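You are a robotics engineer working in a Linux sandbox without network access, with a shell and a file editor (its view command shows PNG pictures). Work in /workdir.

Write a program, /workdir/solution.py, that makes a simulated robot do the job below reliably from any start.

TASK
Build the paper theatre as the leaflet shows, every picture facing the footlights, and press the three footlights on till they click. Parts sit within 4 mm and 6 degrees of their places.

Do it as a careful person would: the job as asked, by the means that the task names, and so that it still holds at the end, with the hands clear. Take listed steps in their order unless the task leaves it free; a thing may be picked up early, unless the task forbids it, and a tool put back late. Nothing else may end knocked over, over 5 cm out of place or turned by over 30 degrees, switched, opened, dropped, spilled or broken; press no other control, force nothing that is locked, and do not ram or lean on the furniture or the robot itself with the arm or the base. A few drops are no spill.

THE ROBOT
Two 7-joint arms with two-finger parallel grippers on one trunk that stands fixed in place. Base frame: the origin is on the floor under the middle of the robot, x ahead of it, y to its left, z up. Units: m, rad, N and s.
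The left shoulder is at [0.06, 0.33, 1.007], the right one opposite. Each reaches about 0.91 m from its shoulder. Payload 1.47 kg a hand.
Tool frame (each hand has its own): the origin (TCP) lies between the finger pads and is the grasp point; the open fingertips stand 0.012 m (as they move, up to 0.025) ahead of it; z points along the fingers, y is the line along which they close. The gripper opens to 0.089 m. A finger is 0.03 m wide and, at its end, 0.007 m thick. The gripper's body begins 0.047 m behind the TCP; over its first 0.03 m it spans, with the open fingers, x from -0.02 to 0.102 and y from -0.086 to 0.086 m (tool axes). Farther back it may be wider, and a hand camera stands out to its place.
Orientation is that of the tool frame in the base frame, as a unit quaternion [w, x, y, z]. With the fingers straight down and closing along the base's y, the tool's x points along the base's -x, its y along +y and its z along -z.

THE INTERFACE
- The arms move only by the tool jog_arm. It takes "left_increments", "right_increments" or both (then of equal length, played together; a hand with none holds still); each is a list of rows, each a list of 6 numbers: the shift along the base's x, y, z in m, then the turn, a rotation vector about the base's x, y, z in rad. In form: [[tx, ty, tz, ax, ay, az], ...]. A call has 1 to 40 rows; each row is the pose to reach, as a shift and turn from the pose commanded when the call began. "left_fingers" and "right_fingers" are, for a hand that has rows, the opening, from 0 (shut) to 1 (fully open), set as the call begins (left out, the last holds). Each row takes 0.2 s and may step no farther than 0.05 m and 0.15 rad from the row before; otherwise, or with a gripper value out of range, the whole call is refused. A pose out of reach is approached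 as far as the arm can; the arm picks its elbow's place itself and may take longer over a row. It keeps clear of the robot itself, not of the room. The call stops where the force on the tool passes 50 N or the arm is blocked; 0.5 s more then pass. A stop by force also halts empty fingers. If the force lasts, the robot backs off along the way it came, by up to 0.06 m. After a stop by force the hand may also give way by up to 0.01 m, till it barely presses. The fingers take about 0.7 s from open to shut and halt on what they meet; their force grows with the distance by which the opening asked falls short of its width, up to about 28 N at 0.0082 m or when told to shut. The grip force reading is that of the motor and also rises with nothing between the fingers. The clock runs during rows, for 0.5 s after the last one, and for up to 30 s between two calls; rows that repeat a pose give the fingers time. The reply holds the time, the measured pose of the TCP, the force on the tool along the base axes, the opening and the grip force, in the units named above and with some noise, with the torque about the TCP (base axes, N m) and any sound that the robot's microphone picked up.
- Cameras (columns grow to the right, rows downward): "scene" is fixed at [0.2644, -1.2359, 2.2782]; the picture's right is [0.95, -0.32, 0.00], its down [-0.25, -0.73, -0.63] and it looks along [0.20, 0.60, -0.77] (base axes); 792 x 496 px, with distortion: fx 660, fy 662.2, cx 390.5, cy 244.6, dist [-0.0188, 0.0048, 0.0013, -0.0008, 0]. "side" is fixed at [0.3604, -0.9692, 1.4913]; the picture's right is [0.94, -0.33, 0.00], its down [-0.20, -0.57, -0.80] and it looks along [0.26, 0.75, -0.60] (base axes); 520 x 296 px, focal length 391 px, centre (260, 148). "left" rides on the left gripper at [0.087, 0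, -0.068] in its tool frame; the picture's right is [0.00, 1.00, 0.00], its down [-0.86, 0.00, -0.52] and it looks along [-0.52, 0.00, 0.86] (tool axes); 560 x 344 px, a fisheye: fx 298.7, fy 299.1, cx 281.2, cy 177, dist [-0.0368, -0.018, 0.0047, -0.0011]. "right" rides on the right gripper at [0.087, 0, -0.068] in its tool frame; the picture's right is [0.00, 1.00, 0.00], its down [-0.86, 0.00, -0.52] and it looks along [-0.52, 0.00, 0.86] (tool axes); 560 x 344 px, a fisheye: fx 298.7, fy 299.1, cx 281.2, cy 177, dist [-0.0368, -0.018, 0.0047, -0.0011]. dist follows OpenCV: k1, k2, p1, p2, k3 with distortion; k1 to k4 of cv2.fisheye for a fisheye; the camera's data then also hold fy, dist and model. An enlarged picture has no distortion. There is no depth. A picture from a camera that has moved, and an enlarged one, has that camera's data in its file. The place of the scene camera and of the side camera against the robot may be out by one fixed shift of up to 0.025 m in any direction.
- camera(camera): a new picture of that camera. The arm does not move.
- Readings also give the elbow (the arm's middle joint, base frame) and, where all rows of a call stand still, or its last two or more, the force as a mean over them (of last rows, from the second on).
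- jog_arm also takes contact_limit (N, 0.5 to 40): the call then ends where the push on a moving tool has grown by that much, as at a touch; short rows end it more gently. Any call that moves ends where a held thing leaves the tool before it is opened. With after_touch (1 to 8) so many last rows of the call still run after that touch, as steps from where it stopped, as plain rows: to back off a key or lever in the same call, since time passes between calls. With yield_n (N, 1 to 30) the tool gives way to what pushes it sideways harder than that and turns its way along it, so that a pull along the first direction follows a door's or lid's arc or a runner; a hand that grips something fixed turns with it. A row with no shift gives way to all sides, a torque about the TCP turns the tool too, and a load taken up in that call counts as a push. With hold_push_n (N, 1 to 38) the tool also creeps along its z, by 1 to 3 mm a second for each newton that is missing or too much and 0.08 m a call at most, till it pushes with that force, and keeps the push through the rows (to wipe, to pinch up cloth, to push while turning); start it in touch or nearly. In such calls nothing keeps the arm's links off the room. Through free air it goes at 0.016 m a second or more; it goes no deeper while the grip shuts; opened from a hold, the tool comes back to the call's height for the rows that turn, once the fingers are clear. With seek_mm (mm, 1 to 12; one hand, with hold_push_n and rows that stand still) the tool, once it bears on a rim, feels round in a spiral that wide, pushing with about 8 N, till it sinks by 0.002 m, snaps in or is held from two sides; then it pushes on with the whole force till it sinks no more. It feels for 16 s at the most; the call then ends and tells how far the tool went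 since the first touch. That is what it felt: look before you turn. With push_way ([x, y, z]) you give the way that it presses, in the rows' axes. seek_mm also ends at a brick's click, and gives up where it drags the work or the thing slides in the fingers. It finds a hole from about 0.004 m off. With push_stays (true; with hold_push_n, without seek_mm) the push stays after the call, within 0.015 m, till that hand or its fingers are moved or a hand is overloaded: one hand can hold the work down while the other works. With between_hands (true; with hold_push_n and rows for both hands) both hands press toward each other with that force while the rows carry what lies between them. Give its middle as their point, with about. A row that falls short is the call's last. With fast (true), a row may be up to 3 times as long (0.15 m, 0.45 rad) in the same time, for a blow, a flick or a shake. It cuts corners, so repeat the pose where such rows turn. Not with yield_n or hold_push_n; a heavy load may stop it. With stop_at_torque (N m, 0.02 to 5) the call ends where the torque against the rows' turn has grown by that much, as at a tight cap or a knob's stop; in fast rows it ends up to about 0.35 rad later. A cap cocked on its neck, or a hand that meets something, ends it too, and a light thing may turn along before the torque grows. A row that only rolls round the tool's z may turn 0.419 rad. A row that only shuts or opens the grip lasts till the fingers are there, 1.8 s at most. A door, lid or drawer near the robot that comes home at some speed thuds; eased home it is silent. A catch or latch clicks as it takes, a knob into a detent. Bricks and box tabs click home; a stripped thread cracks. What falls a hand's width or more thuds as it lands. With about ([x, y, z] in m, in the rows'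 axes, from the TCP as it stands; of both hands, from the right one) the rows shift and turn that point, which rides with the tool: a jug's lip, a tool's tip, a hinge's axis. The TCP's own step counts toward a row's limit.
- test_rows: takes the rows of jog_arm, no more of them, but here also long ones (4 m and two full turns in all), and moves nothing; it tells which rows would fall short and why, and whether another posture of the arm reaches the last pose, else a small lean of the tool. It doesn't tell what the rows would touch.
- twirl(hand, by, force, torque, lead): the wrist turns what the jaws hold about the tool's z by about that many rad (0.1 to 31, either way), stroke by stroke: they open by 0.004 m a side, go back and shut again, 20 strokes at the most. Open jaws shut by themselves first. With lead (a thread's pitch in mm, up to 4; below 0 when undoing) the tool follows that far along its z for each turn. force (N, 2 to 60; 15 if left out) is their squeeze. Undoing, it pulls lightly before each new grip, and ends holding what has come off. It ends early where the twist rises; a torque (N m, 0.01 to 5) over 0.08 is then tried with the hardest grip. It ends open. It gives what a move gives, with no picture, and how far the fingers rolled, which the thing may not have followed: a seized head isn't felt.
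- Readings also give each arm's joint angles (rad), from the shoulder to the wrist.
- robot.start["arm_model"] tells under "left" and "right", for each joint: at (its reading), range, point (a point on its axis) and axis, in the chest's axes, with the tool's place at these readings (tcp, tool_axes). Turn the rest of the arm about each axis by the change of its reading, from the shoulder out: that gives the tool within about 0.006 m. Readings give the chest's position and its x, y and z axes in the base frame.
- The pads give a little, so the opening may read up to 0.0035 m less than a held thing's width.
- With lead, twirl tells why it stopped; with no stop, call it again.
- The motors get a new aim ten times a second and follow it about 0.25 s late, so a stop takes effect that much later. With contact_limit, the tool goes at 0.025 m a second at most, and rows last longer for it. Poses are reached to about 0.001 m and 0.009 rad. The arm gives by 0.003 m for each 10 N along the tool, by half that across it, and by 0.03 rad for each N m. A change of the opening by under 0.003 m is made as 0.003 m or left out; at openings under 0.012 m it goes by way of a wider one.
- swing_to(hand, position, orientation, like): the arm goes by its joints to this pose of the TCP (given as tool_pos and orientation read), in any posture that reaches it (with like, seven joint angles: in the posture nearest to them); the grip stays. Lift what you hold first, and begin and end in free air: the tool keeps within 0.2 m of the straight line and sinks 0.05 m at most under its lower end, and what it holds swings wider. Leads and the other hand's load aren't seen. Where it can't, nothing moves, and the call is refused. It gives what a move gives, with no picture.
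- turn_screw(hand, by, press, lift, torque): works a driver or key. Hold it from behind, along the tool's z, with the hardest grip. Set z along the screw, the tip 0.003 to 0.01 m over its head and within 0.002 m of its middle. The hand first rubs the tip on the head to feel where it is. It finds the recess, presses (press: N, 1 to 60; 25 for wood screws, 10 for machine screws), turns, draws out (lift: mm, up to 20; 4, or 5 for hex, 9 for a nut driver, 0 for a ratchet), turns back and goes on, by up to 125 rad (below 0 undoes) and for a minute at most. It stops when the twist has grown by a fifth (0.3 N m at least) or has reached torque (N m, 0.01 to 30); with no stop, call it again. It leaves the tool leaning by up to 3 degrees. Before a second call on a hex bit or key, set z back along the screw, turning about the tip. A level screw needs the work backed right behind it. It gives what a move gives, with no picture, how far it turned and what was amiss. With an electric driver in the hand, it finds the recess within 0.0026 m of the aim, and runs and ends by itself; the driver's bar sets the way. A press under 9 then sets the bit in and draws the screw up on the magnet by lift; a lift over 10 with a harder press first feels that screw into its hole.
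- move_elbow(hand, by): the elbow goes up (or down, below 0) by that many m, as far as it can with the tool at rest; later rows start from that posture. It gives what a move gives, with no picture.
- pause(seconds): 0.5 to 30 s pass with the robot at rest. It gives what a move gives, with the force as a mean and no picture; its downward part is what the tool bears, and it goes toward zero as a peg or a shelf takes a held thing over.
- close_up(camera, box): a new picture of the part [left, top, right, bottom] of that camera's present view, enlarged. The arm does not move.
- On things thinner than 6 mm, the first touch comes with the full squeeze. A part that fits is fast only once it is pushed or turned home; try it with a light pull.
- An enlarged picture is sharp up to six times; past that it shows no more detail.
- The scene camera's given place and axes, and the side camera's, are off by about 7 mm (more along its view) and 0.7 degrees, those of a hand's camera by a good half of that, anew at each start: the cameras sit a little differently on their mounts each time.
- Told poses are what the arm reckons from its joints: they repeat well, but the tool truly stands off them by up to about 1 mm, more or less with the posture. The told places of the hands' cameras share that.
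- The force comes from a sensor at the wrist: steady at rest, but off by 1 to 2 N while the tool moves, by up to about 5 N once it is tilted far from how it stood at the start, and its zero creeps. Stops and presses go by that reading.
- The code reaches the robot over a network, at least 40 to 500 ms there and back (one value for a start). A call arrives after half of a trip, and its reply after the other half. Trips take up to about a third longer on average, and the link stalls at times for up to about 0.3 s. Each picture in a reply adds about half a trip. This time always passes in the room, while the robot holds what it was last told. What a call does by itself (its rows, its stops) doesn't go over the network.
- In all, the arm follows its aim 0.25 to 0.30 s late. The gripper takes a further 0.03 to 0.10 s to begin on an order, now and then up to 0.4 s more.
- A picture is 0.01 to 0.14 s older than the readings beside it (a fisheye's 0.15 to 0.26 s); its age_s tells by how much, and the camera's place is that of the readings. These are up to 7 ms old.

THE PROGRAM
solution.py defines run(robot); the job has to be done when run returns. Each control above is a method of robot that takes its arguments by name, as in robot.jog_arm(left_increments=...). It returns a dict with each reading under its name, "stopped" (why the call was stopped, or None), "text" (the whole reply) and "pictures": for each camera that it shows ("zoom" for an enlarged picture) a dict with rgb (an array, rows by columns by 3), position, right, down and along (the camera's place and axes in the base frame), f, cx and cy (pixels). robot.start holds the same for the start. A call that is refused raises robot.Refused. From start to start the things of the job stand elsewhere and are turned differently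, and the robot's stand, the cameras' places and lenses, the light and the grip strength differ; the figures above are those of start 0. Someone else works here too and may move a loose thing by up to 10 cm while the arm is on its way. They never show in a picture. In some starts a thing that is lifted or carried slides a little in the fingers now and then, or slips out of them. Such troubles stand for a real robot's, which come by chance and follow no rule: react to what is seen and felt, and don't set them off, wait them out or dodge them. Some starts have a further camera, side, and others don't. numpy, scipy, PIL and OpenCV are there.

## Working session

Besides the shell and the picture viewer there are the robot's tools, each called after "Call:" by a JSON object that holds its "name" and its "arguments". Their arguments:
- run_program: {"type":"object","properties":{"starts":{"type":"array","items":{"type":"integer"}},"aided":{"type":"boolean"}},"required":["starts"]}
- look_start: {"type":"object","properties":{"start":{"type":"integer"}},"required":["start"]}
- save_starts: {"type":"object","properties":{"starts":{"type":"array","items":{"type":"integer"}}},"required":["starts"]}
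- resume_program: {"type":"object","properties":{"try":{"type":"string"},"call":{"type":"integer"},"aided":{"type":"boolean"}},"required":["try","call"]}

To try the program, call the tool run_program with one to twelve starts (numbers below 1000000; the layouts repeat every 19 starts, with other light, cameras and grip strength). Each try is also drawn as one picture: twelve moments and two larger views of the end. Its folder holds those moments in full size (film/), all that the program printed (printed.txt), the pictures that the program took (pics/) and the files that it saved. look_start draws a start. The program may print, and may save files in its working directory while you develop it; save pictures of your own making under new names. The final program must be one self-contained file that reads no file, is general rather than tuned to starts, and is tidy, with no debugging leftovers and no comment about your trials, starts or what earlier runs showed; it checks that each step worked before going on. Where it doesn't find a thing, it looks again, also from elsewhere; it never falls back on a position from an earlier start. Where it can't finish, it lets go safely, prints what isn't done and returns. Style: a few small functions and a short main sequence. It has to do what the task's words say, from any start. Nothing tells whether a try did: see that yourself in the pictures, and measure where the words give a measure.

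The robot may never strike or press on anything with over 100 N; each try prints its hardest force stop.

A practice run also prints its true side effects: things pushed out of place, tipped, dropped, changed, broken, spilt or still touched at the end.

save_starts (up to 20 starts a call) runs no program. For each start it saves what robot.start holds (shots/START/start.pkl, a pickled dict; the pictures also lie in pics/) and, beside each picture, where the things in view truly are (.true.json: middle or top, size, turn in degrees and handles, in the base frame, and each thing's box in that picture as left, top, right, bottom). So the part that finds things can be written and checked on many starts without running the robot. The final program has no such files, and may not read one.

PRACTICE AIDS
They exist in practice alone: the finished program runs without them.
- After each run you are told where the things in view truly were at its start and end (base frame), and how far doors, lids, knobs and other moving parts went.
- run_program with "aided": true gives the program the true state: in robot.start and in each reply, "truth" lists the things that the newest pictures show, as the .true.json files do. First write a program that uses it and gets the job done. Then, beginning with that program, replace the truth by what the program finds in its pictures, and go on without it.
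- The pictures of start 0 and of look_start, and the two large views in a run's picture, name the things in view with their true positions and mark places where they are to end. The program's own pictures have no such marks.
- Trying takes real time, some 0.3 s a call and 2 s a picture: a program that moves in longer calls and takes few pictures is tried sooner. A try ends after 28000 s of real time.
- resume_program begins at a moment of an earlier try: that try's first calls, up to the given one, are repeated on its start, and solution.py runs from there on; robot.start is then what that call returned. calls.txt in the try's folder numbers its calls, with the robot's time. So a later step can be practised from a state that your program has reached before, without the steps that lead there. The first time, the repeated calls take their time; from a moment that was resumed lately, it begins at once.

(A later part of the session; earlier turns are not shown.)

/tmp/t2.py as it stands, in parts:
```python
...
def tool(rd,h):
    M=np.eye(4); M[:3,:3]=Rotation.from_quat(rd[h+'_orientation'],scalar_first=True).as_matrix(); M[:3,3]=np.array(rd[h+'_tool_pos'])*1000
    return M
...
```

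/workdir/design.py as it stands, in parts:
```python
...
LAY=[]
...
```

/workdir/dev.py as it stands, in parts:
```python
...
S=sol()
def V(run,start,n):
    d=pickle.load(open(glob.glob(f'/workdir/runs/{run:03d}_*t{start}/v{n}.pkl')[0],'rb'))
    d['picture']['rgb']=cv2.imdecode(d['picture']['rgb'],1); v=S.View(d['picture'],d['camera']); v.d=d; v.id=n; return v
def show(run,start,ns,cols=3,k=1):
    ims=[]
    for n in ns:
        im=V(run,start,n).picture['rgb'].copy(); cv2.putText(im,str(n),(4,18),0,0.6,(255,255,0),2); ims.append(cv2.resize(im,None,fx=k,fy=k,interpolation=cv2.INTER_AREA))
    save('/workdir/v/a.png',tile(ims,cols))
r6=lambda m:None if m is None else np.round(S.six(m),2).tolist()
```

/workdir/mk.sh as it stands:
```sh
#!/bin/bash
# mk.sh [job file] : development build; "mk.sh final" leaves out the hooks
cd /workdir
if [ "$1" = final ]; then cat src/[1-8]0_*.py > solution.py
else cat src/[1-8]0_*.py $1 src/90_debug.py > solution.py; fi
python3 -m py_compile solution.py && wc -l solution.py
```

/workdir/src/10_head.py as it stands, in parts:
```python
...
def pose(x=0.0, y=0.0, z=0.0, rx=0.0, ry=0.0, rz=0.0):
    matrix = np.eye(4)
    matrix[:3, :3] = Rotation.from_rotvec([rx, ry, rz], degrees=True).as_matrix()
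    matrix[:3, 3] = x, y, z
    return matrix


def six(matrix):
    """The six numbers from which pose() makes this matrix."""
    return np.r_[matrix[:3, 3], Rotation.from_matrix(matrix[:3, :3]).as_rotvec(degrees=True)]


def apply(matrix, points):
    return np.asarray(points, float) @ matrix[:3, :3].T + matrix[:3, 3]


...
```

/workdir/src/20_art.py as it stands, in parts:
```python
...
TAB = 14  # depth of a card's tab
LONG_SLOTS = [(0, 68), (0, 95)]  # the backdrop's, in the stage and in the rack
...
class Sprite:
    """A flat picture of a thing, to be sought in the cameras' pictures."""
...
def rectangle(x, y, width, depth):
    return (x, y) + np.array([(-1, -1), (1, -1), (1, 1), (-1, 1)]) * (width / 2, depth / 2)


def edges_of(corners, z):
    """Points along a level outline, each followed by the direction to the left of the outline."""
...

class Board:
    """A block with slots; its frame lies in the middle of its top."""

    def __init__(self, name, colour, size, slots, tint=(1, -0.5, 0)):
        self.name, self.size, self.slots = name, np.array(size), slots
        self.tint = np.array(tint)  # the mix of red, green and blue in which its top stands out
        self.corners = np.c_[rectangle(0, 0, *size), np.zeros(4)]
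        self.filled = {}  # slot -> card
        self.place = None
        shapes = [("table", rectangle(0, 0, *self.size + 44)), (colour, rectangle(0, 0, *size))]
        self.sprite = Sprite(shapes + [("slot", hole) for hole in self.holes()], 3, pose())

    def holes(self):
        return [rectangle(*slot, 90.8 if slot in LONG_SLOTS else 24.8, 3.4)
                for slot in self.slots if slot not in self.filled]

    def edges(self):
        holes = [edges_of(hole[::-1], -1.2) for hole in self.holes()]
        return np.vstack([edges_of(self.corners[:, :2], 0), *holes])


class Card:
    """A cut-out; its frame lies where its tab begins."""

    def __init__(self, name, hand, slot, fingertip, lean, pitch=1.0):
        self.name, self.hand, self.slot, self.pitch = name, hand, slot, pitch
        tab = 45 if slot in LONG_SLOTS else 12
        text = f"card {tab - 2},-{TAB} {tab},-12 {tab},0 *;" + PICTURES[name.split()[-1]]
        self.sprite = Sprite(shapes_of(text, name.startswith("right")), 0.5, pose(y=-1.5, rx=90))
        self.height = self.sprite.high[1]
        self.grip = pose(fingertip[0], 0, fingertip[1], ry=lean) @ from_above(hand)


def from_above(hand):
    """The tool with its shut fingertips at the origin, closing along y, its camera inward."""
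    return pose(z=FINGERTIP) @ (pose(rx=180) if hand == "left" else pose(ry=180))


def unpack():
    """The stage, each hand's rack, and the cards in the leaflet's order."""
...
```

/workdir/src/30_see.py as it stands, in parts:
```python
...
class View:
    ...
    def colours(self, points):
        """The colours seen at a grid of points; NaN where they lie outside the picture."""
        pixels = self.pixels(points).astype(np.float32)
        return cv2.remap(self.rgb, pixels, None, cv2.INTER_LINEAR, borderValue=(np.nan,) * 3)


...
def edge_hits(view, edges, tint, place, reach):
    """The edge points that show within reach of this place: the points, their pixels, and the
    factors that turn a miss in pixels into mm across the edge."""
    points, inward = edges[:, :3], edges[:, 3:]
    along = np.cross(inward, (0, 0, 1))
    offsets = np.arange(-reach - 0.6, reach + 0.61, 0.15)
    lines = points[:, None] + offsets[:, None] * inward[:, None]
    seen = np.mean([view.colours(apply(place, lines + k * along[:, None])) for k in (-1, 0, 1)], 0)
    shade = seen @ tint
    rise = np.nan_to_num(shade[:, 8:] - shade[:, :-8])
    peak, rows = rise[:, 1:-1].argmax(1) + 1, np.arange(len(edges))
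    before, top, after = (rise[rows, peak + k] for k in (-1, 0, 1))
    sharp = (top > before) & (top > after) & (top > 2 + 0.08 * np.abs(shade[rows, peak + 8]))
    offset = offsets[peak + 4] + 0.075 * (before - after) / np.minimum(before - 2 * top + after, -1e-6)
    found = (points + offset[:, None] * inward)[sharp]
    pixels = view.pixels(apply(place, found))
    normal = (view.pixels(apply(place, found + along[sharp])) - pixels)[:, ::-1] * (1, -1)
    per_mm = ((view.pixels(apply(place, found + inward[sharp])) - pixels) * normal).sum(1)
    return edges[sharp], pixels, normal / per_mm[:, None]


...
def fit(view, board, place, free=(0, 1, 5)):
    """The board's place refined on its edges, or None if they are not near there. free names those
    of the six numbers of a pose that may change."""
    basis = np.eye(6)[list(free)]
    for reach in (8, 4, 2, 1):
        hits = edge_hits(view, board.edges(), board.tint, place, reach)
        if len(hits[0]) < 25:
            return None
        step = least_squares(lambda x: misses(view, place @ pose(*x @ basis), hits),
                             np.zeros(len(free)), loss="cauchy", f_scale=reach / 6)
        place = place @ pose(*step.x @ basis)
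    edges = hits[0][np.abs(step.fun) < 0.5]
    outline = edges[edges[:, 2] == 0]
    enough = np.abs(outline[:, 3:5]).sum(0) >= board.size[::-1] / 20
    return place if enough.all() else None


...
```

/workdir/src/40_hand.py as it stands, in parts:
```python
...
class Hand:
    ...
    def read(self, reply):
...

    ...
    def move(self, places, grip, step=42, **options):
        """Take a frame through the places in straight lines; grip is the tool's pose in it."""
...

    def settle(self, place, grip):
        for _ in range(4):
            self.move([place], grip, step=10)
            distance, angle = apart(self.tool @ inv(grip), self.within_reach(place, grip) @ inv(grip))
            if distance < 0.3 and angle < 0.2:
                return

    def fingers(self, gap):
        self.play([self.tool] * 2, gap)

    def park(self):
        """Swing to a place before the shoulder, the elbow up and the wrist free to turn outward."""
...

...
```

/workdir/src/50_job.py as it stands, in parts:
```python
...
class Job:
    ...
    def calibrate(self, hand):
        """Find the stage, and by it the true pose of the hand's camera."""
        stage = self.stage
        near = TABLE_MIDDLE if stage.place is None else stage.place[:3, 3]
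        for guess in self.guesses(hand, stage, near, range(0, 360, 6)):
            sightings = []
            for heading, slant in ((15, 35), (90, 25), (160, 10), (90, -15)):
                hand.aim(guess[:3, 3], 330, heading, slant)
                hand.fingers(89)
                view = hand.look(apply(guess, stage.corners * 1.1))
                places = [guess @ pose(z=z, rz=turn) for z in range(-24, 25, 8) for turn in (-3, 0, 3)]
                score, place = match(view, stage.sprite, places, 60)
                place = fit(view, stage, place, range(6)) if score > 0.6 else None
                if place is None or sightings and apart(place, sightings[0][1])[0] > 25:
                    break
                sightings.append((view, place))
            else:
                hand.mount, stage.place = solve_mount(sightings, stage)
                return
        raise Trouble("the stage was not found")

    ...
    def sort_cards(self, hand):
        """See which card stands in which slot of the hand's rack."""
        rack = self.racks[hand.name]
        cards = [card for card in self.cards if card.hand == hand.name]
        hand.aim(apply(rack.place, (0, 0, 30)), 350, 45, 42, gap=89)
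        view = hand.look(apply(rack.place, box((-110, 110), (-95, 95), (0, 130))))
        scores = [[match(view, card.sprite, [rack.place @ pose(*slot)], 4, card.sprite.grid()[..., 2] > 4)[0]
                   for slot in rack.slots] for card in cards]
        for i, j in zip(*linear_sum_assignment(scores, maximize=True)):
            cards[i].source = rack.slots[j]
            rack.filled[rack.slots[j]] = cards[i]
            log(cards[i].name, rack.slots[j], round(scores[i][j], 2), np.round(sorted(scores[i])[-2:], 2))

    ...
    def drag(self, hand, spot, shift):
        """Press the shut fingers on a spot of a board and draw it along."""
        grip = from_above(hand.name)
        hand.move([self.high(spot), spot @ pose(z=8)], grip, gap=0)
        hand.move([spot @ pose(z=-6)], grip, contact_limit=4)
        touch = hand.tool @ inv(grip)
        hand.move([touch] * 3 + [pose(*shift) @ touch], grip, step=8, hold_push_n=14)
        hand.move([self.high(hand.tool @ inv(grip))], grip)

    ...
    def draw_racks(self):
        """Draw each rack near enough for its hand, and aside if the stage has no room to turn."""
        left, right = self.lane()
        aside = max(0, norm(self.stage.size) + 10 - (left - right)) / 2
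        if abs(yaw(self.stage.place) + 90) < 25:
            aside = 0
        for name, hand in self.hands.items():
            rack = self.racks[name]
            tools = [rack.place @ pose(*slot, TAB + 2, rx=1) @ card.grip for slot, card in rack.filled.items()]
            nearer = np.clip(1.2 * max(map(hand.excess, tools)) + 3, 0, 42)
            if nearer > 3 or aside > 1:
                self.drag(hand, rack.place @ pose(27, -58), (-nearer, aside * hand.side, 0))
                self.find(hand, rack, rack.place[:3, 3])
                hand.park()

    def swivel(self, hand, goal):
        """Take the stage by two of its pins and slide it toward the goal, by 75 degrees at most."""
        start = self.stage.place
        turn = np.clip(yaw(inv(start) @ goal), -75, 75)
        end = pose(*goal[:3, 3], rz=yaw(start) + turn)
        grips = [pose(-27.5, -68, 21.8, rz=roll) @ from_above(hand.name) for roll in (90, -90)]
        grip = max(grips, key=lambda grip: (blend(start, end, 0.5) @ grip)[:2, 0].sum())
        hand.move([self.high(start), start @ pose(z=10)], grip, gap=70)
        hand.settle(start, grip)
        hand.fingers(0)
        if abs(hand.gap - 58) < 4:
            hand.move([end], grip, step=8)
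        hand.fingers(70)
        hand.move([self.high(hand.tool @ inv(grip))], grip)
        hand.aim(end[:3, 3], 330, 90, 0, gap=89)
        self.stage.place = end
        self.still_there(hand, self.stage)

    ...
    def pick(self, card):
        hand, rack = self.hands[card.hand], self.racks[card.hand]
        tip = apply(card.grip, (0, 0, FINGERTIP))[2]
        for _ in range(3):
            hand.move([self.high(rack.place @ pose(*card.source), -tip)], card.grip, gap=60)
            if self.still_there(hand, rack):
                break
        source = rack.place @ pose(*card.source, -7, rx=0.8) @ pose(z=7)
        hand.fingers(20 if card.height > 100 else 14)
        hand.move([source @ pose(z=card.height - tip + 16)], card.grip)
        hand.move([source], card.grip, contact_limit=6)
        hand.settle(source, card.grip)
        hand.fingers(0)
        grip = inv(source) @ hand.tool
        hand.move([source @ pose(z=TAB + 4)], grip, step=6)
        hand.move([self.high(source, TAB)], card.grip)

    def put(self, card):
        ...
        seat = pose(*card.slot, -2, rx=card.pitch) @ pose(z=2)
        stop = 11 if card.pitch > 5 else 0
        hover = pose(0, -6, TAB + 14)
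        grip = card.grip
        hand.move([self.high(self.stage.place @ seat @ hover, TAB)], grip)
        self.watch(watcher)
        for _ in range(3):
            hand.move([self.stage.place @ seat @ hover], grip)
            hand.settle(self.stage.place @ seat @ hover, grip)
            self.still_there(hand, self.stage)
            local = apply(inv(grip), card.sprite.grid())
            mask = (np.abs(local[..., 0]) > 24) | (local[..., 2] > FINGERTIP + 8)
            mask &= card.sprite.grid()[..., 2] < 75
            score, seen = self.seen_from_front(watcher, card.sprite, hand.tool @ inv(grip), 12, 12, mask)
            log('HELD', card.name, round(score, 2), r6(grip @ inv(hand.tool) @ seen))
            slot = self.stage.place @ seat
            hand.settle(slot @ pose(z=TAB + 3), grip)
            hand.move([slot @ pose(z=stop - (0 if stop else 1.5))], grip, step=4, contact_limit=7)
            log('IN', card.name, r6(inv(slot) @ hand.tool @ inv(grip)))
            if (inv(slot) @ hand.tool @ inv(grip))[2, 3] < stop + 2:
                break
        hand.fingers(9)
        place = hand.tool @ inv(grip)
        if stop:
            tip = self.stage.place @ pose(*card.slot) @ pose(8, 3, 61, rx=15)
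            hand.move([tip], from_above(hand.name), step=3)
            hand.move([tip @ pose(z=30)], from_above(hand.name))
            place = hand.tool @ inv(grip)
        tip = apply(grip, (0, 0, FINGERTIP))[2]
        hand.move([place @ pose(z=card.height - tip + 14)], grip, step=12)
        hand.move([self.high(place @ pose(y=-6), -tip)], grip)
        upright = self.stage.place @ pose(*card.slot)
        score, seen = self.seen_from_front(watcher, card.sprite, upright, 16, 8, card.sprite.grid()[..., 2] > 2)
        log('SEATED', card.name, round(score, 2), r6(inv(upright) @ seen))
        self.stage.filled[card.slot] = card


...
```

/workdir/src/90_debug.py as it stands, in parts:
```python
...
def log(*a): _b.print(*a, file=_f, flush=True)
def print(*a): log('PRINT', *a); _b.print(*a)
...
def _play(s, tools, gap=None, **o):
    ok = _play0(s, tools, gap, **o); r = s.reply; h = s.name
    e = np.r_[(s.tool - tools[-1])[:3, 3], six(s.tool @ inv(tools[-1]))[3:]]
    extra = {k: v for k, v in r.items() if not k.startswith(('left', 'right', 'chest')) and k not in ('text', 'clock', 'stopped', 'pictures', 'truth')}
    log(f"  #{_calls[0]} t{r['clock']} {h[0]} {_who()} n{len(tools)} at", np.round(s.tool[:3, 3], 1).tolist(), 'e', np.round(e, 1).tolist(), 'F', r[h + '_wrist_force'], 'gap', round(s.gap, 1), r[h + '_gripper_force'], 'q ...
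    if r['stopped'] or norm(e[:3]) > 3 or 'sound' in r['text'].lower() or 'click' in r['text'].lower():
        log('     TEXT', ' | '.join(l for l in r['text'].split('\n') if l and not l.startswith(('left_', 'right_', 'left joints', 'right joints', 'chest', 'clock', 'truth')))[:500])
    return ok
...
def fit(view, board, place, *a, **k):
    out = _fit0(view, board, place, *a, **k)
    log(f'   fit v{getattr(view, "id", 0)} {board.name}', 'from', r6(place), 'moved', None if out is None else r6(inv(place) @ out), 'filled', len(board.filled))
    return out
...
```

```bash
cd /workdir && cat > e.py <<'E'
def run(robot):
    h=Hand(robot,'right'); h.park()
    h.move([pose(600,-150,900,rz=-90)],from_above('right'),gap=0)
    aim=h.tool.copy()
    def rep(t,r):
        h.read(r); log(t.ljust(22),r['clock'],np.round((h.tool-aim)[:3,3],1),np.round(six(h.tool@inv(aim))[3:],2),r['right_joint angles'])
    def jog(d,n=1,rest=1,**k):
        d=np.array(d,float); aim[:3,3]+=d
        rows=[[*(d*(i+1)/n/1000),0,0,0] for i in range(n)]
        rep(f'{d.tolist()} {n} {rest} {"c" if k else ""}',robot.jog_arm(right_increments=np.array(rows+[rows[-1]]*rest).tolist(),**k))
    for i in range(2): rep('pause',robot.pause(seconds=1))
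    for i in range(3): jog([0,0,0])
    for i in range(4): jog([0,0,-0.1])
    for i in range(5): jog([0.3,0,0])
    for i in range(5): jog([-0.3,0,0])
    for i in range(6): jog([0,0,-2])
    for i in range(3):
        jog([0,0,15]); jog([0,0,-15],4); jog([0,0,0]); rep('pause',robot.pause(seconds=1))
    for i in range(3):
        jog([0,0,15],1,8); jog([0,0,-15],4,1,contact_limit=7)
    for i in range(2):
        jog([0,0,15],1,0); jog([0,0,-15],4,0)
E
./mk.sh e.py; grep -n "sort_cards\|find" runs/010_start0/log.txt | head -16 | cut -c1-200; python3 -c "
from dev import *
show(10,0,[6,7,8,14,15,16],3,0.8)"
```

```text
772 solution.py
24:  #17 t44.5 r aim/guesses/find/set_up n17 at [581.1, -373.6, 1054.5] e [0.3, 0.8, 0.4, -0.1, 0.3, 0.0] F [-0.2, -0.1, 0.1] gap 88.7 0.1 q [-0.2, 0.2, 0.1, 1.6, -0.0, 1.4, -2.8]  
25:  #18 view 6 r guesses/find/set_up (344, 560)
26:   match v6 guesses/find/set_up 0.65 [673.65, -434.31, 760.12, 0.0, 0.0, -78.0] off [7.3, -19.92, 0.0, 0.0, 0.0, 12.0]
27:  #19 t50.1 r aim/find/set_up n17 at [673.6, -474.4, 1006.6] e [-0.1, -0.8, -0.3, 0.2, -0.0, 0.2] F [0.0, 0.3, 0.2] gap 88.7 0.0 q [-0.4, 0.8, 0.0, 0.8, 0.5, 1.8, -1.9]  
28:  #20 view 7 r find/set_up (560, 560)
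29:   match v7 find/set_up 0.71 [676.61, -433.79, 760.12, 0.0, 0.0, -80.0] off [0.1, 3.0, 0.0, 0.0, 0.0, -2.0]
31:  #21 t55.6 r aim/sort_cards/set_up n17 at [579.7, -338.2, 1000.2] e [-0.1, 0.7, 0.4, 0.0, -0.3, -0.0] F [0.1, -0.3, 0.4] gap 88.7 0.0 q [0.0, 0.0, 0.0, 1.9, -0.2, 1.0, -2.2]  
32:  #22 view 8 r sort_cards/set_up (560, 560)
62:  #38 t95.4 l aim/guesses/find/set_up n17 at [579.2, 80.1, 1053.0] e [-0.7, -0.6, -0.5, -0.1, 0.1, 0.1] F [0.0, 0.0, 0.2] gap 88.7 0.0 q [0.0, 0.4, 0.6, 1.3, -0.2, 1.5, -2.1]  
63:  #39 view 14 l guesses/find/set_up (344, 560)
64:   match v14 guesses/find/set_up 0.56 [683.61, 133.27, 759.55, 0.0, 0.0, -90.0] off [0.0, -9.0, 0.0, 0.0, 0.0, 0.0]
65:  #40 t101.0 l aim/find/set_up n17 at [684.6, 172.9, 1006.7] e [1.0, 0.3, 0.4, 0.1, 0.0, -0.3] F [0.8, 0.0, 0.3] gap 88.7 0.0 q [-0.3, 0.6, 0.5, 1.3, 0.3, 1.3, -1.5]  
66:  #41 view 15 l find/set_up (560, 560)
67:   match v15 find/set_up 0.55 [677.61, 136.27, 759.55, 0.0, 0.0, -90.0] off [-3.0, -6.0, 0.0, 0.0, 0.0, 0.0]
69:  #42 t106.2 l aim/sort_cards/set_up n17 at [580.2, 38.5, 999.0] e [-0.7, 0.3, -0.2, 0.2, -0.1, -0.1] F [-0.4, 0.8, 0.1] gap 88.7 0.0 q [0.2, 0.4, 0.5, 1.5, -0.4, 1.3, -1.6]  
70:  #43 view 16 l sort_cards/set_up (560, 560)
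```

Call:
{"name": "run_program", "arguments": {"starts": [8], "aided": true}}

```text
start 8: the program ran to its end; ended at 68 s after 49 calls; force stops 0; side effects: none; picture: runs/011_start8/film.png
truly, at the start (base frame, m): theatre stage middle [0.551, -0.098, 0.758], turned -93.0 degrees; night sky backdrop middle [0.668, 0.185, 0.814], turned -90.0 degrees; pine cut-out middle [0.61, 0.26, 0.81], turned -90.0 degrees; pine cut-out middle [0.67, -0.445, 0.81], turned -90.0 degrees; cottage cut-out middle [0.545, -0.295, 0.782], turned -90.0 degrees; left oak cut-out middle [0.672, -0.377, 0.809], turned -90.0 degrees; right oak cut-out middle [0.608, 0.113, 0.809], turned -90.0 degrees; deer cut-out middle [0.545, 0.186, 0.785], turned -90.0 degrees; fern cut-out middle [0.545, 0.26, 0.77], turned -90.0 degrees; fern cut-out middle [0.545, -0.435, 0.77], turned -90.0 degrees; fox cut-out middle [0.545, 0.11, 0.774], turned -90.0 degrees; toadstool cut-out middle [0.545, -0.365, 0.769], turned -90.0 degrees; hare cut-out middle [0.49, 0.26, 0.773], turned -90.0 degrees; left curtain pillar middle [0.608, 0.183, 0.819], turned -90.0 degrees; right curtain pillar middle [0.672, -0.292, 0.819], turned -90.0 degrees; star crest middle [0.49, 0.155, 0.768], turned -90.0 degrees
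truly, at the end (base frame, m): theatre stage middle [0.551, -0.098, 0.758], turned -93.0 degrees; night sky backdrop middle [0.668, 0.185, 0.814], turned -90.0 degrees; pine cut-out middle [0.61, 0.26, 0.81], turned -90.0 degrees; pine cut-out middle [0.67, -0.445, 0.81], turned -90.0 degrees; cottage cut-out middle [0.545, -0.295, 0.782], turned -90.0 degrees; left oak cut-out middle [0.672, -0.377, 0.809], turned -90.0 degrees; right oak cut-out middle [0.608, 0.113, 0.809], turned -90.0 degrees; deer cut-out middle [0.545, 0.186, 0.785], turned -90.0 degrees; fern cut-out middle [0.545, 0.26, 0.77], turned -90.0 degrees; fern cut-out middle [0.545, -0.435, 0.77], turned -90.0 degrees; fox cut-out middle [0.545, 0.11, 0.774], turned -90.0 degrees; toadstool cut-out middle [0.545, -0.365, 0.769], turned -90.0 degrees; hare cut-out middle [0.49, 0.26, 0.773], turned -90.0 degrees; left curtain pillar middle [0.608, 0.183, 0.819], turned -90.0 degrees; right curtain pillar middle [0.672, -0.292, 0.819], turned -90.0 degrees; star crest middle [0.49, 0.155, 0.768], turned -90.0 degrees
```

View /workdir/v/a.png

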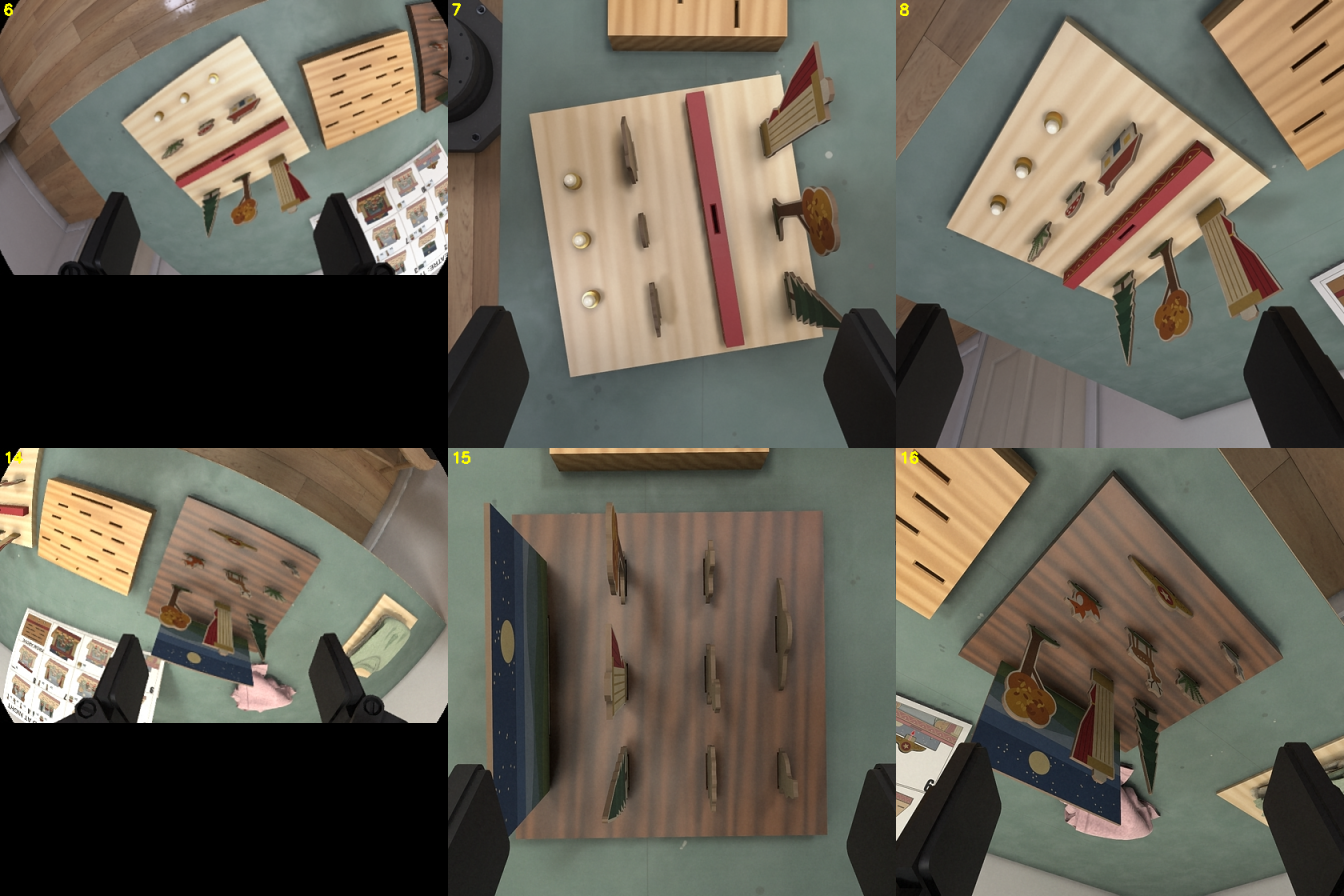

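```bash
cd /workdir && cat runs/011*/log.txt | cut -c1-150
```

```text
  #2 t5.0 r  n9 at [600.3, -150.1, 923.2] e [0.3, -0.1, -1.4, 0.0, 0.2, -0.5] F [0.1, -0.1, -0.5] gap 0.0 20.1 q [0.1, 0.4, 0.2, 1.7, -0.1, 1.1, -1.2]
pause                  6.7 [-0.1  0.3  0.8] [-0.16 -0.16  0.16] [0.148, 0.375, 0.204, 1.686, -0.086, 1.091, -1.189]
pause                  8.4 [-0.1  0.3  0.8] [-0.16 -0.16  0.16] [0.148, 0.375, 0.204, 1.686, -0.086, 1.091, -1.189]
[0.0, 0.0, 0.0] 1 1    9.5 [-0.1  0.3  0.8] [-0.16 -0.16  0.16] [0.148, 0.375, 0.204, 1.686, -0.086, 1.091, -1.189]
[0.0, 0.0, 0.0] 1 1    10.5 [-0.1  0.3  0.8] [-0.16 -0.16  0.16] [0.148, 0.375, 0.204, 1.686, -0.086, 1.091, -1.189]
[0.0, 0.0, 0.0] 1 1    11.6 [-0.1  0.3  0.8] [-0.16 -0.16  0.16] [0.148, 0.375, 0.204, 1.686, -0.086, 1.091, -1.189]
[0.0, 0.0, -0.1] 1 1   12.7 [-0.1  0.3  0.9] [-0.16 -0.16  0.16] [0.148, 0.375, 0.204, 1.686, -0.086, 1.091, -1.189]
[0.0, 0.0, -0.1] 1 1   13.8 [-0.1  0.3  1. ] [-0.16 -0.16  0.16] [0.148, 0.375, 0.204, 1.686, -0.086, 1.091, -1.189]
[0.0, 0.0, -0.1] 1 1   14.9 [-0.1  0.3  1.1] [-0.16 -0.16  0.16] [0.148, 0.375, 0.204, 1.686, -0.086, 1.091, -1.189]
[0.0, 0.0, -0.1] 1 1   16.0 [-0.1  0.3  1.2] [-0.16 -0.16  0.16] [0.148, 0.375, 0.204, 1.686, -0.086, 1.091, -1.189]
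[0.3, 0.0, 0.0] 1 1    17.2 [-0.4  0.3  1.2] [-0.16 -0.16  0.16] [0.148, 0.375, 0.204, 1.686, -0.086, 1.091, -1.189]
[0.3, 0.0, 0.0] 1 1    18.2 [0.3 0.1 1.4] [-0.16 -0.16  0.16] [0.148, 0.379, 0.204, 1.681, -0.086, 1.093, -1.189]
[0.3, 0.0, 0.0] 1 1    19.4 [-0.1  0.1  1.4] [-0.16 -0.16  0.16] [0.148, 0.379, 0.204, 1.681, -0.086, 1.093, -1.189]
[0.3, 0.0, 0.0] 1 1    20.4 [-0.4  0.1  1.4] [-0.16 -0.16  0.16] [0.148, 0.379, 0.204, 1.681, -0.086, 1.093, -1.189]
[0.3, 0.0, 0.0] 1 1    21.5 [-0.7  0.1  1.4] [-0.16 -0.16  0.16] [0.148, 0.379, 0.204, 1.681, -0.086, 1.093, -1.189]
[-0.3, 0.0, 0.0] 1 1   22.7 [-0.4  0.1  1.4] [-0.16 -0.16  0.16] [0.148, 0.379, 0.204, 1.681, -0.086, 1.093, -1.189]
[-0.3, 0.0, 0.0] 1 1   23.8 [-0.1  0.1  1.4] [-0.16 -0.16  0.16] [0.148, 0.379, 0.204, 1.681, -0.086, 1.093, -1.189]
[-0.3, 0.0, 0.0] 1 1   24.9 [0.2 0.1 1.4] [-0.16 -0.16  0.16] [0.148, 0.379, 0.204, 1.681, -0.086, 1.093, -1.189]
[-0.3, 0.0, 0.0] 1 1   26.0 [-0.4  0.4  1.1] [-0.16 -0.16  0.16] [0.148, 0.375, 0.204, 1.686, -0.086, 1.091, -1.189]
[-0.3, 0.0, 0.0] 1 1   27.1 [-0.1  0.4  1.1] [-0.16 -0.16  0.16] [0.148, 0.375, 0.204, 1.686, -0.086, 1.091, -1.189]
[0.0, 0.0, -2.0] 1 1   28.2 [0.1 0.  1. ] [-0.16 -0.16  0.16] [0.148, 0.377, 0.204, 1.688, -0.086, 1.086, -1.189]
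[0.0, 0.0, -2.0] 1 1   29.3 [0.  0.1 1.1] [-0.16 -0.16  0.16] [0.148, 0.379, 0.204, 1.691, -0.086, 1.08, -1.189]
[0.0, 0.0, -2.0] 1 1   30.4 [0.1 0.1 1.3] [-0.16 -0.16  0.16] [0.148, 0.38, 0.202, 1.695, -0.087, 1.075, -1.187]
[0.0, 0.0, -2.0] 1 1   31.4 [0.  0.1 1.2] [-0.16 -0.16  0.16] [0.148, 0.382, 0.202, 1.698, -0.087, 1.07, -1.187]
[0.0, 0.0, -2.0] 1 1   32.5 [0.1 0.1 1.3] [-0.16 -0.16  0.16] [0.148, 0.384, 0.202, 1.702, -0.087, 1.066, -1.187]
[0.0, 0.0, -2.0] 1 1   33.6 [0.  0.  1.3] [-0.16 -0.16  0.16] [0.148, 0.386, 0.202, 1.703, -0.089, 1.061, -1.187]
[0.0, 0.0, 15.0] 1 1   34.7 [-0.3  0.1  1.6] [-0.16 -0.16  0.16] [0.147, 0.37, 0.206, 1.682, -0.084, 1.098, -1.189]
[0.0, 0.0, -15.0] 4 1  36.4 [ 0.  -0.3  1. ] [-0.16 -0.16  0.16] [0.147, 0.386, 0.204, 1.705, -0.089, 1.061, -1.187]
[0.0, 0.0, 0.0] 1 1    37.5 [ 0.  -0.2  1.3] [-0.16 -0.16  0.16] [0.147, 0.386, 0.204, 1.705, -0.089, 1.061, -1.187]
pause                  39.2 [ 0.  -0.3  1.2] [-0.16 -0.16  0.16] [0.147, 0.386, 0.204, 1.705, -0.089, 1.061, -1.187]
[0.0, 0.0, 15.0] 1 1   40.3 [-0.4 -0.4  1.6] [-0.16 -0.16  0.16] [0.145, 0.37, 0.206, 1.682, -0.084, 1.098, -1.19]
[0.0, 0.0, -15.0] 4 1  42.0 [ 0.3 -0.3  1.6] [-0.16 -0.16  0.16] [0.147, 0.386, 0.204, 1.703, -0.089, 1.061, -1.187]
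[0.0, 0.0, 0.0] 1 1    43.1 [ 0.3 -0.3  1.7] [-0.16 -0.16  0.16] [0.147, 0.386, 0.204, 1.703, -0.089, 1.061, -1.187]
pause                  44.8 [ 0.3 -0.3  1.7] [-0.16 -0.16  0.16] [0.147, 0.386, 0.204, 1.703, -0.089, 1.061, -1.187]
[0.0, 0.0, 15.0] 1 1   45.9 [ 0.  -0.3  1.9] [-0.16 -0.16  0.16] [0.145, 0.372, 0.208, 1.681, -0.086, 1.1, -1.189]
[0.0, 0.0, -15.0] 4 1  47.6 [ 0.4 -0.2  1.5] [-0.16 -0.16  0.16] [0.145, 0.387, 0.206, 1.702, -0.091, 1.061, -1.187]
[0.0, 0.0, 0.0] 1 1    48.7 [ 0.4 -0.2  1.7] [-0.16 -0.16  0.16] [0.145, 0.387, 0.206, 1.702, -0.089, 1.061, -1.187]
pause                  50.4 [ 0.4 -0.1  1.7] [-0.16 -0.16  0.16] [0.145, 0.387, 0.206, 1.702, -0.089, 1.061, -1.187]
[0.0, 0.0, 15.0] 1 8   52.9 [ 0.3 -0.2  1.7] [-0.16 -0.16  0.16] [0.145, 0.372, 0.208, 1.679, -0.086, 1.1, -1.189]
[0.0, 0.0, -15.0] 4 1 c 54.6 [0.5 0.  1.4] [-0.16 -0.16  0.16] [0.145, 0.387, 0.206, 1.703, -0.091, 1.061, -1.185]
[0.0, 0.0, 15.0] 1 8   57.1 [0.1 0.2 1.3] [-0.16 -0.16  0.16] [0.145, 0.374, 0.209, 1.679, -0.087, 1.1, -1.189]
[0.0, 0.0, -15.0] 4 1 c 58.8 [0.4 0.2 1.8] [-0.16 -0.16  0.16] [0.145, 0.387, 0.208, 1.702, -0.091, 1.063, -1.185]
[0.0, 0.0, 15.0] 1 8   61.2 [0.  0.  1.5] [-0.16 -0.16  0.16] [0.143, 0.372, 0.209, 1.681, -0.087, 1.1, -1.189]
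[0.0, 0.0, -15.0] 4 1 c 62.9 [0.5 0.  1.4] [-0.16 -0.16  0.16] [0.143, 0.387, 0.208, 1.702, -0.091, 1.061, -1.185]
[0.0, 0.0, 15.0] 1 0   63.9 [-0.1 -0.4  1. ] [-0.16 -0.16  0.16] [0.141, 0.372, 0.211, 1.684, -0.087, 1.096, -1.189]
[0.0, 0.0, -15.0] 4 0  65.5 [0.4 0.1 1.7] [-0.16 -0.16  0.16] [0.143, 0.387, 0.209, 1.702, -0.093, 1.063, -1.183]
[0.0, 0.0, 15.0] 1 0   66.4 [-0.4 -0.1  1.4] [-0.16 -0.16  0.16] [0.141, 0.37, 0.211, 1.684, -0.087, 1.098, -1.187]
[0.0, 0.0, -15.0] 4 0  67.9 [ 0.  -0.1  1.8] [-0.16 -0.16  0.16] [0.141, 0.386, 0.209, 1.703, -0.093, 1.063, -1.185]
real 57 cpu 1
```

```bash
cd /workdir && cat > /tmp/a.py <<'E'
from dev import *
from design import LAY
stage,racks,cards=S.unpack()
def stat(v,b,P,tint):
    e=b.edges(); e=e[e[:,2]==0]; off=np.arange(-1.6,1.61,0.15); al=np.cross(e[:,3:],(0,0,1))
    L=e[:,None,:3]+off[:,None]*e[:,None,3:]
    sh=np.mean([v.colours(S.apply(P,L+k*al[:,None])) for k in(-1,0,1)],0)@np.array(tint)
    r=np.nan_to_num(sh[:,8:]-sh[:,:-8]).max(1)/(np.abs(sh[:,-1])+10)
    return [np.round(np.nanpercentile(r[(e[:,3]==a)&(e[:,4]==c)],[50,90]),2).tolist() for a,c in((0,1),(0,-1),(1,0),(-1,0))]
for st in (0,7,11):
  for n,h in ((15,'left'),(16,'left'),(8,'right')):
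    v=V(10,st,n); b=racks[h]; b.filled={s:1 for s in b.slots}; P=S.fit(v,b,LAY[st][h[0].upper()]@S.pose(z=-0.3))
    print(st,n,r6(S.inv(LAY[st][h[0].upper()])@P),stat(v,b,P,b.tint),'false',stat(v,b,P@S.pose(7,8),b.tint)[::2])
E
python3 -c "exec(open('/tmp/a.py').read())"; grep "fit v15" runs/010*/log.txt
```

```text
0 15 [-0.24, -0.04, -0.3, 0.0, 0.0, 0.18] [[0.2, 0.26], [0.02, 0.21], [0.26, 0.31], [0.25, 0.3]] false [[0.01, 0.08], [0.01, 0.01]]
0 16 [0.45, -0.88, -0.3, 0.0, 0.0, 0.23] [[0.4, 0.43], [0.02, 0.07], [0.06, 0.09], [0.35, 0.44]] false [[0.01, 0.08], [0.0, 0.01]]
0 8 [1.12, -3.79, -0.3, 0.0, 0.0, -0.45] [[0.41, 0.44], [0.21, 0.26], [0.36, 0.38], [0.22, 0.24]] false [[0.01, 0.01], [0.0, 0.01]]
7 15 [0.34, -0.26, -0.3, 0.0, 0.0, 0.21] [[0.19, 0.24], [0.02, 0.14], [0.25, 0.31], [0.23, 0.29]] false [[0.01, 0.08], [0.0, 0.01]]
7 16 [-0.2, -0.75, -0.3, 0.0, 0.0, 0.35] [[0.35, 0.38], [0.02, 0.07], [0.05, 0.08], [0.34, 0.42]] false [[0.01, 0.07], [0.01, 0.02]]
7 8 [0.31, -2.91, -0.3, 0.0, 0.0, 0.56] [[0.29, 0.34], [0.2, 0.27], [0.34, 0.38], [0.2, 0.21]] false [[0.0, 0.01], [0.0, 0.01]]
11 15 [-1.12, 1.06, -0.3, 0.0, 0.0, 0.11] [[0.15, 0.21], [0.04, 0.15], [0.24, 0.28], [0.2, 0.24]] false [[0.01, 0.07], [0.0, 0.01]]
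11 16 [-0.69, -0.05, -0.3, 0.0, 0.0, 0.19] [[0.34, 0.36], [0.01, 0.06], [0.05, 0.08], [0.31, 0.37]] false [[0.01, 0.07], [0.0, 0.02]]
11 8 [-2.02, -1.67, -0.3, 0.0, 0.0, 0.79] [[0.29, 0.35], [0.18, 0.24], [0.35, 0.4], [0.2, 0.21]] false [[0.0, 0.02], [0.0, 0.01]]
runs/010_start0/log.txt:   fit v15 dark rack from [677.61, 136.27, 759.55, 0.0, 0.0, -90.0] moved [1.98, -0.57, 0.0, 0.0, 0.0, 0.22] filled 0
runs/010_start11/log.txt:   fit v15 dark rack from [624.7, 233.33, 759.7, -0.0, -0.0, -94.0] moved [-0.26, 0.73, 0.0, 0.0, 0.0, 0.13] filled 0
runs/010_start7/log.txt:   fit v15 dark rack from [686.37, 237.14, 759.69, 0.0, 0.0, -88.0] moved [0.16, 1.69, 0.0, 0.0, 0.0, 0.38] filled 0
```

```bash
cd /workdir && python3 - <<'E'
def sub(f,*pairs):
    s=open(f).read()
    for a,b in zip(pairs[::2],pairs[1::2]):
        assert a in s,a
        s=s.replace(a,b)
    open(f,'w').write(s)
import inspect
open('ed.py','w').write('''def sub(f,*pairs):
    import glob
    f=glob.glob('/workdir/src/%s*'%f)[0]; s=open(f).read()
    for a,b in zip(pairs[::2],pairs[1::2]):
        assert a in s,a
        s=s.replace(a,b)
    open(f,'w').write(s)
def between(f,a,b,new):
    import glob
    f=glob.glob('/workdir/src/%s*'%f)[0]; s=open(f).read(); i=s.index(a); j=s.index(b,i) if b else len(s)
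    open(f,'w').write(s[:i]+new+s[j:])
''')
from ed import *
between('20','class Board:','class Card:','''class Board:
    """A block with slots; its frame lies in the middle of its top."""

    def __init__(self, name, colour, size, slots, full=False, tint=(1, -0.5, 0)):
        self.name, self.size, self.slots = name, np.array(size), slots
        self.tint = tint  # the mix of red, green and blue in which its top stands out
        self.corners = np.c_[rectangle(0, 0, *size), np.zeros(4)]
        self.holes = {slot: rectangle(*slot, 90.8 if slot in LONG_SLOTS else 24.8, 3.4)
                      for slot in slots if not full}
        shapes = [("table", rectangle(0, 0, *self.size + 44)), (colour, rectangle(0, 0, *size))]
        self.sprite = Sprite(shapes + [("slot", hole) for hole in self.holes.values()], 3, pose())
        self.place = None

    def edges(self):
        holes = [edges_of(hole[::-1], -1.2) for hole in self.holes.values()]
        return np.vstack([edges_of(self.corners[:, :2], 0), *holes])


''')
sub('30','(top > 2 + 0.08 *','(top > 1.5 + 0.1 *','(8, 4, 2, 1)','(12, 5, 2, 1)')
between('40','    def settle(','    def fingers(','''    def rest(self):
        self.read(self.robot.pause(seconds=0.5))

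''')
sub('50','hand.fingers(89)','hand.rest()','''            rack.filled[rack.slots[j]] = cards[i]
''','','''pose(*slot, TAB + 2, rx=1) @ card.grip for slot, card in rack.filled.items()]''','''pose(*card.source, TAB + 2, rx=1) @ card.grip
                     for card in self.cards if card.hand == name]''',
'hold_push_n=14','hold_push_n=26','[touch] * 3','[touch] * 5','-68, 21.8','-68, -2.6',
'''        hand.settle(start, grip)
''','''        hand.rest()
        hand.move([start], grip, step=4)
''',
'''        hand.settle(source, card.grip)
''','',
'''            hand.settle(self.stage.place @ seat @ hover, grip)
''','''            hand.rest()
''',
'''            hand.settle(slot @ pose(z=TAB + 3), grip)
            hand.move([slot''','''            hand.move([slot @ pose(z=TAB + 3), slot''',
'self.stage.filled[card.slot] = card','del self.stage.holes[card.slot]',
'350, 45, 42, gap=89','350, 35, 48, gap=89')
sub('90',", 'filled', len(board.filled))",")","r['stopped'] or '', extra","(r['stopped'] or '')[:16], extra","if r['stopped'] or norm","if r['stopped'] and 'as was asked' not in r['stopped'] or not r['stopped'] and norm")
E
./mk.sh
```

```text
742 solution.py
```

Call:
{"name": "run_program", "arguments": {"starts": [0,11], "aided": true}}

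```text
start 0: the program ran to its end; ended at 396 s after 143 calls; force stops 0; side effects: none; picture: runs/012_start0/film.png
truly, at the start (base frame, m): theatre stage middle [0.693, -0.146, 0.758], turned 90.0 degrees; night sky backdrop middle [0.779, 0.136, 0.814], turned -90.0 degrees; pine cut-out middle [0.72, 0.21, 0.81], turned -90.0 degrees; pine cut-out middle [0.783, -0.497, 0.81], turned -80.0 degrees; cottage cut-out middle [0.635, -0.37, 0.782], turned -80.0 degrees; left oak cut-out middle [0.774, -0.43, 0.809], turned -80.0 degrees; right oak cut-out middle [0.72, 0.063, 0.809], turned -90.0 degrees; deer cut-out middle [0.656, 0.135, 0.785], turned -90.0 degrees; fern cut-out middle [0.655, 0.21, 0.77], turned -90.0 degrees; fern cut-out middle [0.658, -0.508, 0.77], turned -80.0 degrees; fox cut-out middle [0.656, 0.06, 0.774], turned -90.0 degrees; toadstool cut-out middle [0.647, -0.439, 0.769], turned -80.0 degrees; hare cut-out middle [0.6, 0.209, 0.773], turned -90.0 degrees; left curtain pillar middle [0.719, 0.133, 0.819], turned -90.0 degrees; right curtain pillar middle [0.76, -0.346, 0.819], turned -80.0 degrees; star crest middle [0.601, 0.104, 0.768], turned -90.0 degrees
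truly, at the end (base frame, m): theatre stage middle [0.654, -0.143, 0.758], turned -85.0 degrees; night sky backdrop middle [0.779, 0.136, 0.814], turned -90.0 degrees; pine cut-out middle [0.721, 0.21, 0.81], turned -90.0 degrees; pine cut-out middle [0.767, -0.501, 0.81], turned -79.0 degrees; cottage cut-out middle [0.616, -0.377, 0.782], turned -79.0 degrees; left oak cut-out middle [0.755, -0.435, 0.809], turned -79.0 degrees; right oak cut-out middle [0.72, 0.062, 0.809], turned -90.0 degrees; deer cut-out middle [0.657, 0.135, 0.785], turned -90.0 degrees; fern cut-out middle [0.656, 0.21, 0.77], turned -90.0 degrees; fern cut-out middle [0.642, -0.514, 0.77], turned -79.0 degrees; fox cut-out middle [0.657, 0.06, 0.774], turned -90.0 degrees; toadstool cut-out middle [0.629, -0.445, 0.769], turned -79.0 degrees; hare cut-out middle [0.601, 0.209, 0.773], turned -90.0 degrees; left curtain pillar middle [0.719, 0.133, 0.819], turned -90.0 degrees; right curtain pillar middle [0.738, -0.351, 0.819], turned -79.0 degrees; star crest middle [0.602, 0.104, 0.768], turned -90.0 degrees
Traceback (most recent call last):
  File "solution.py", line 740, in run
    try: _run(_Spy(robot))
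         ~~~~^^^^^^^^^^^^^
  File "solution.py", line 687, in run
    job.set_up()
    ~~~~~~~~~~^^
  File "solution.py", line 608, in set_up
    self.face_stage()
    ~~~~~~~~~~~~~~~^^
  File "solution.py", line 596, in face_stage
    raise Trouble("the stage could not be turned to face the robot")
<run_path>.Trouble: the stage could not be turned to face the robot

start 11: the program ran to its end; ended at 299 s after 173 calls; force stops 1, the hardest at 59 N; side effects: theatre deer is still touched; picture: runs/012_start11/film.png
truly, at the start (base frame, m): theatre stage middle [0.619, -0.046, 0.758], turned -94.0 degrees; night sky backdrop middle [0.726, 0.226, 0.814], turned -94.0 degrees; pine cut-out middle [0.673, 0.305, 0.81], turned -94.0 degrees; pine cut-out middle [0.725, -0.399, 0.81], turned -92.0 degrees; cottage cut-out middle [0.606, -0.244, 0.782], turned -92.0 degrees; left oak cut-out middle [0.729, -0.331, 0.809], turned -92.0 degrees; right oak cut-out middle [0.661, 0.158, 0.809], turned -94.0 degrees; deer cut-out middle [0.603, 0.235, 0.785], turned -94.0 degrees; fern cut-out middle [0.608, 0.309, 0.77], turned -94.0 degrees; fern cut-out middle [0.6, -0.384, 0.77], turned -92.0 degrees; fox cut-out middle [0.598, 0.16, 0.774], turned -94.0 degrees; toadstool cut-out middle [0.603, -0.314, 0.769], turned -92.0 degrees; hare cut-out middle [0.554, 0.313, 0.773], turned -94.0 degrees; left curtain pillar middle [0.666, 0.228, 0.819], turned -94.0 degrees; right curtain pillar middle [0.733, -0.246, 0.819], turned -92.0 degrees; star crest middle [0.546, 0.209, 0.768], turned -94.0 degrees
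truly, at the end (base frame, m): theatre stage middle [0.544, -0.037, 0.758], turned -92.0 degrees; night sky backdrop middle [0.613, -0.04, 0.825], turned -92.0 degrees; pine cut-out middle [0.585, 0.021, 0.821], turned -92.0 degrees; pine cut-out middle [0.51, -0.097, 0.775], turned -92.0 degrees; cottage cut-out middle [0.586, -0.034, 0.793], turned -92.0 degrees; left oak cut-out middle [0.729, -0.331, 0.809], turned -92.0 degrees; right oak cut-out middle [0.661, 0.158, 0.809], turned -94.0 degrees; deer cut-out middle [0.58, 0.052, 0.969], turned -90.0 degrees; fern cut-out middle [0.608, 0.309, 0.77], turned -94.0 degrees; fern cut-out middle [0.6, -0.384, 0.77], turned -92.0 degrees; fox cut-out middle [0.598, 0.16, 0.774], turned -94.0 degrees; toadstool cut-out middle [0.603, -0.314, 0.769], turned -92.0 degrees; hare cut-out middle [0.554, 0.313, 0.773], turned -94.0 degrees; left curtain pillar middle [0.666, 0.228, 0.819], turned -94.0 degrees; right curtain pillar middle [0.733, -0.246, 0.819], turned -92.0 degrees; star crest middle [0.546, 0.209, 0.768], turned -94.0 degrees
Traceback (most recent call last):
  File "solution.py", line 740, in run
    try: _run(_Spy(robot))
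         ~~~~^^^^^^^^^^^^^
  File "solution.py", line 691, in run
    job.put(card)
    ~~~~~~~^^^^^^
  File "solution.py", line 665, in put
    hand.move([slot @ pose(z=TAB + 3), slot @ pose(z=stop - (0 if stop else 1.5))], grip, step=4, contact_limit=7)
    ~~~~~~~~~^^^^^^^^^^^^^^^^^^^^^^^^^^^^^^^^^^^^^^^^^^^^^^^^^^^^^^^^^^^^^^^^^^^^^^^^^^^^^^^^^^^^^^^^^^^^^^^^^^^^^
  File "solution.py", line 412, in move
    return self.play(tools, **options)
           ~~~~~~~~~^^^^^^^^^^^^^^^^^^
  File "solution.py", line 705, in _play
    ok = _play0(s, tools, gap, **o); r = s.reply; h = s.name
  File "solution.py", line 401, in play
    self.read(self.robot.jog_arm(**options))
              ~~~~~~~~~~~~~~~~~~^^^^^^^^^^^
  File "solution.py", line 735, in call
    _calls[0] += 1; r = getattr(s._r, n)(**k); _truth[0] = r.get('truth') or _truth[0]; return r
                        ~~~~~~~~~~~~~~~~^^^^^
Refused: row 1 steps farther than a row can; nothing moved
```

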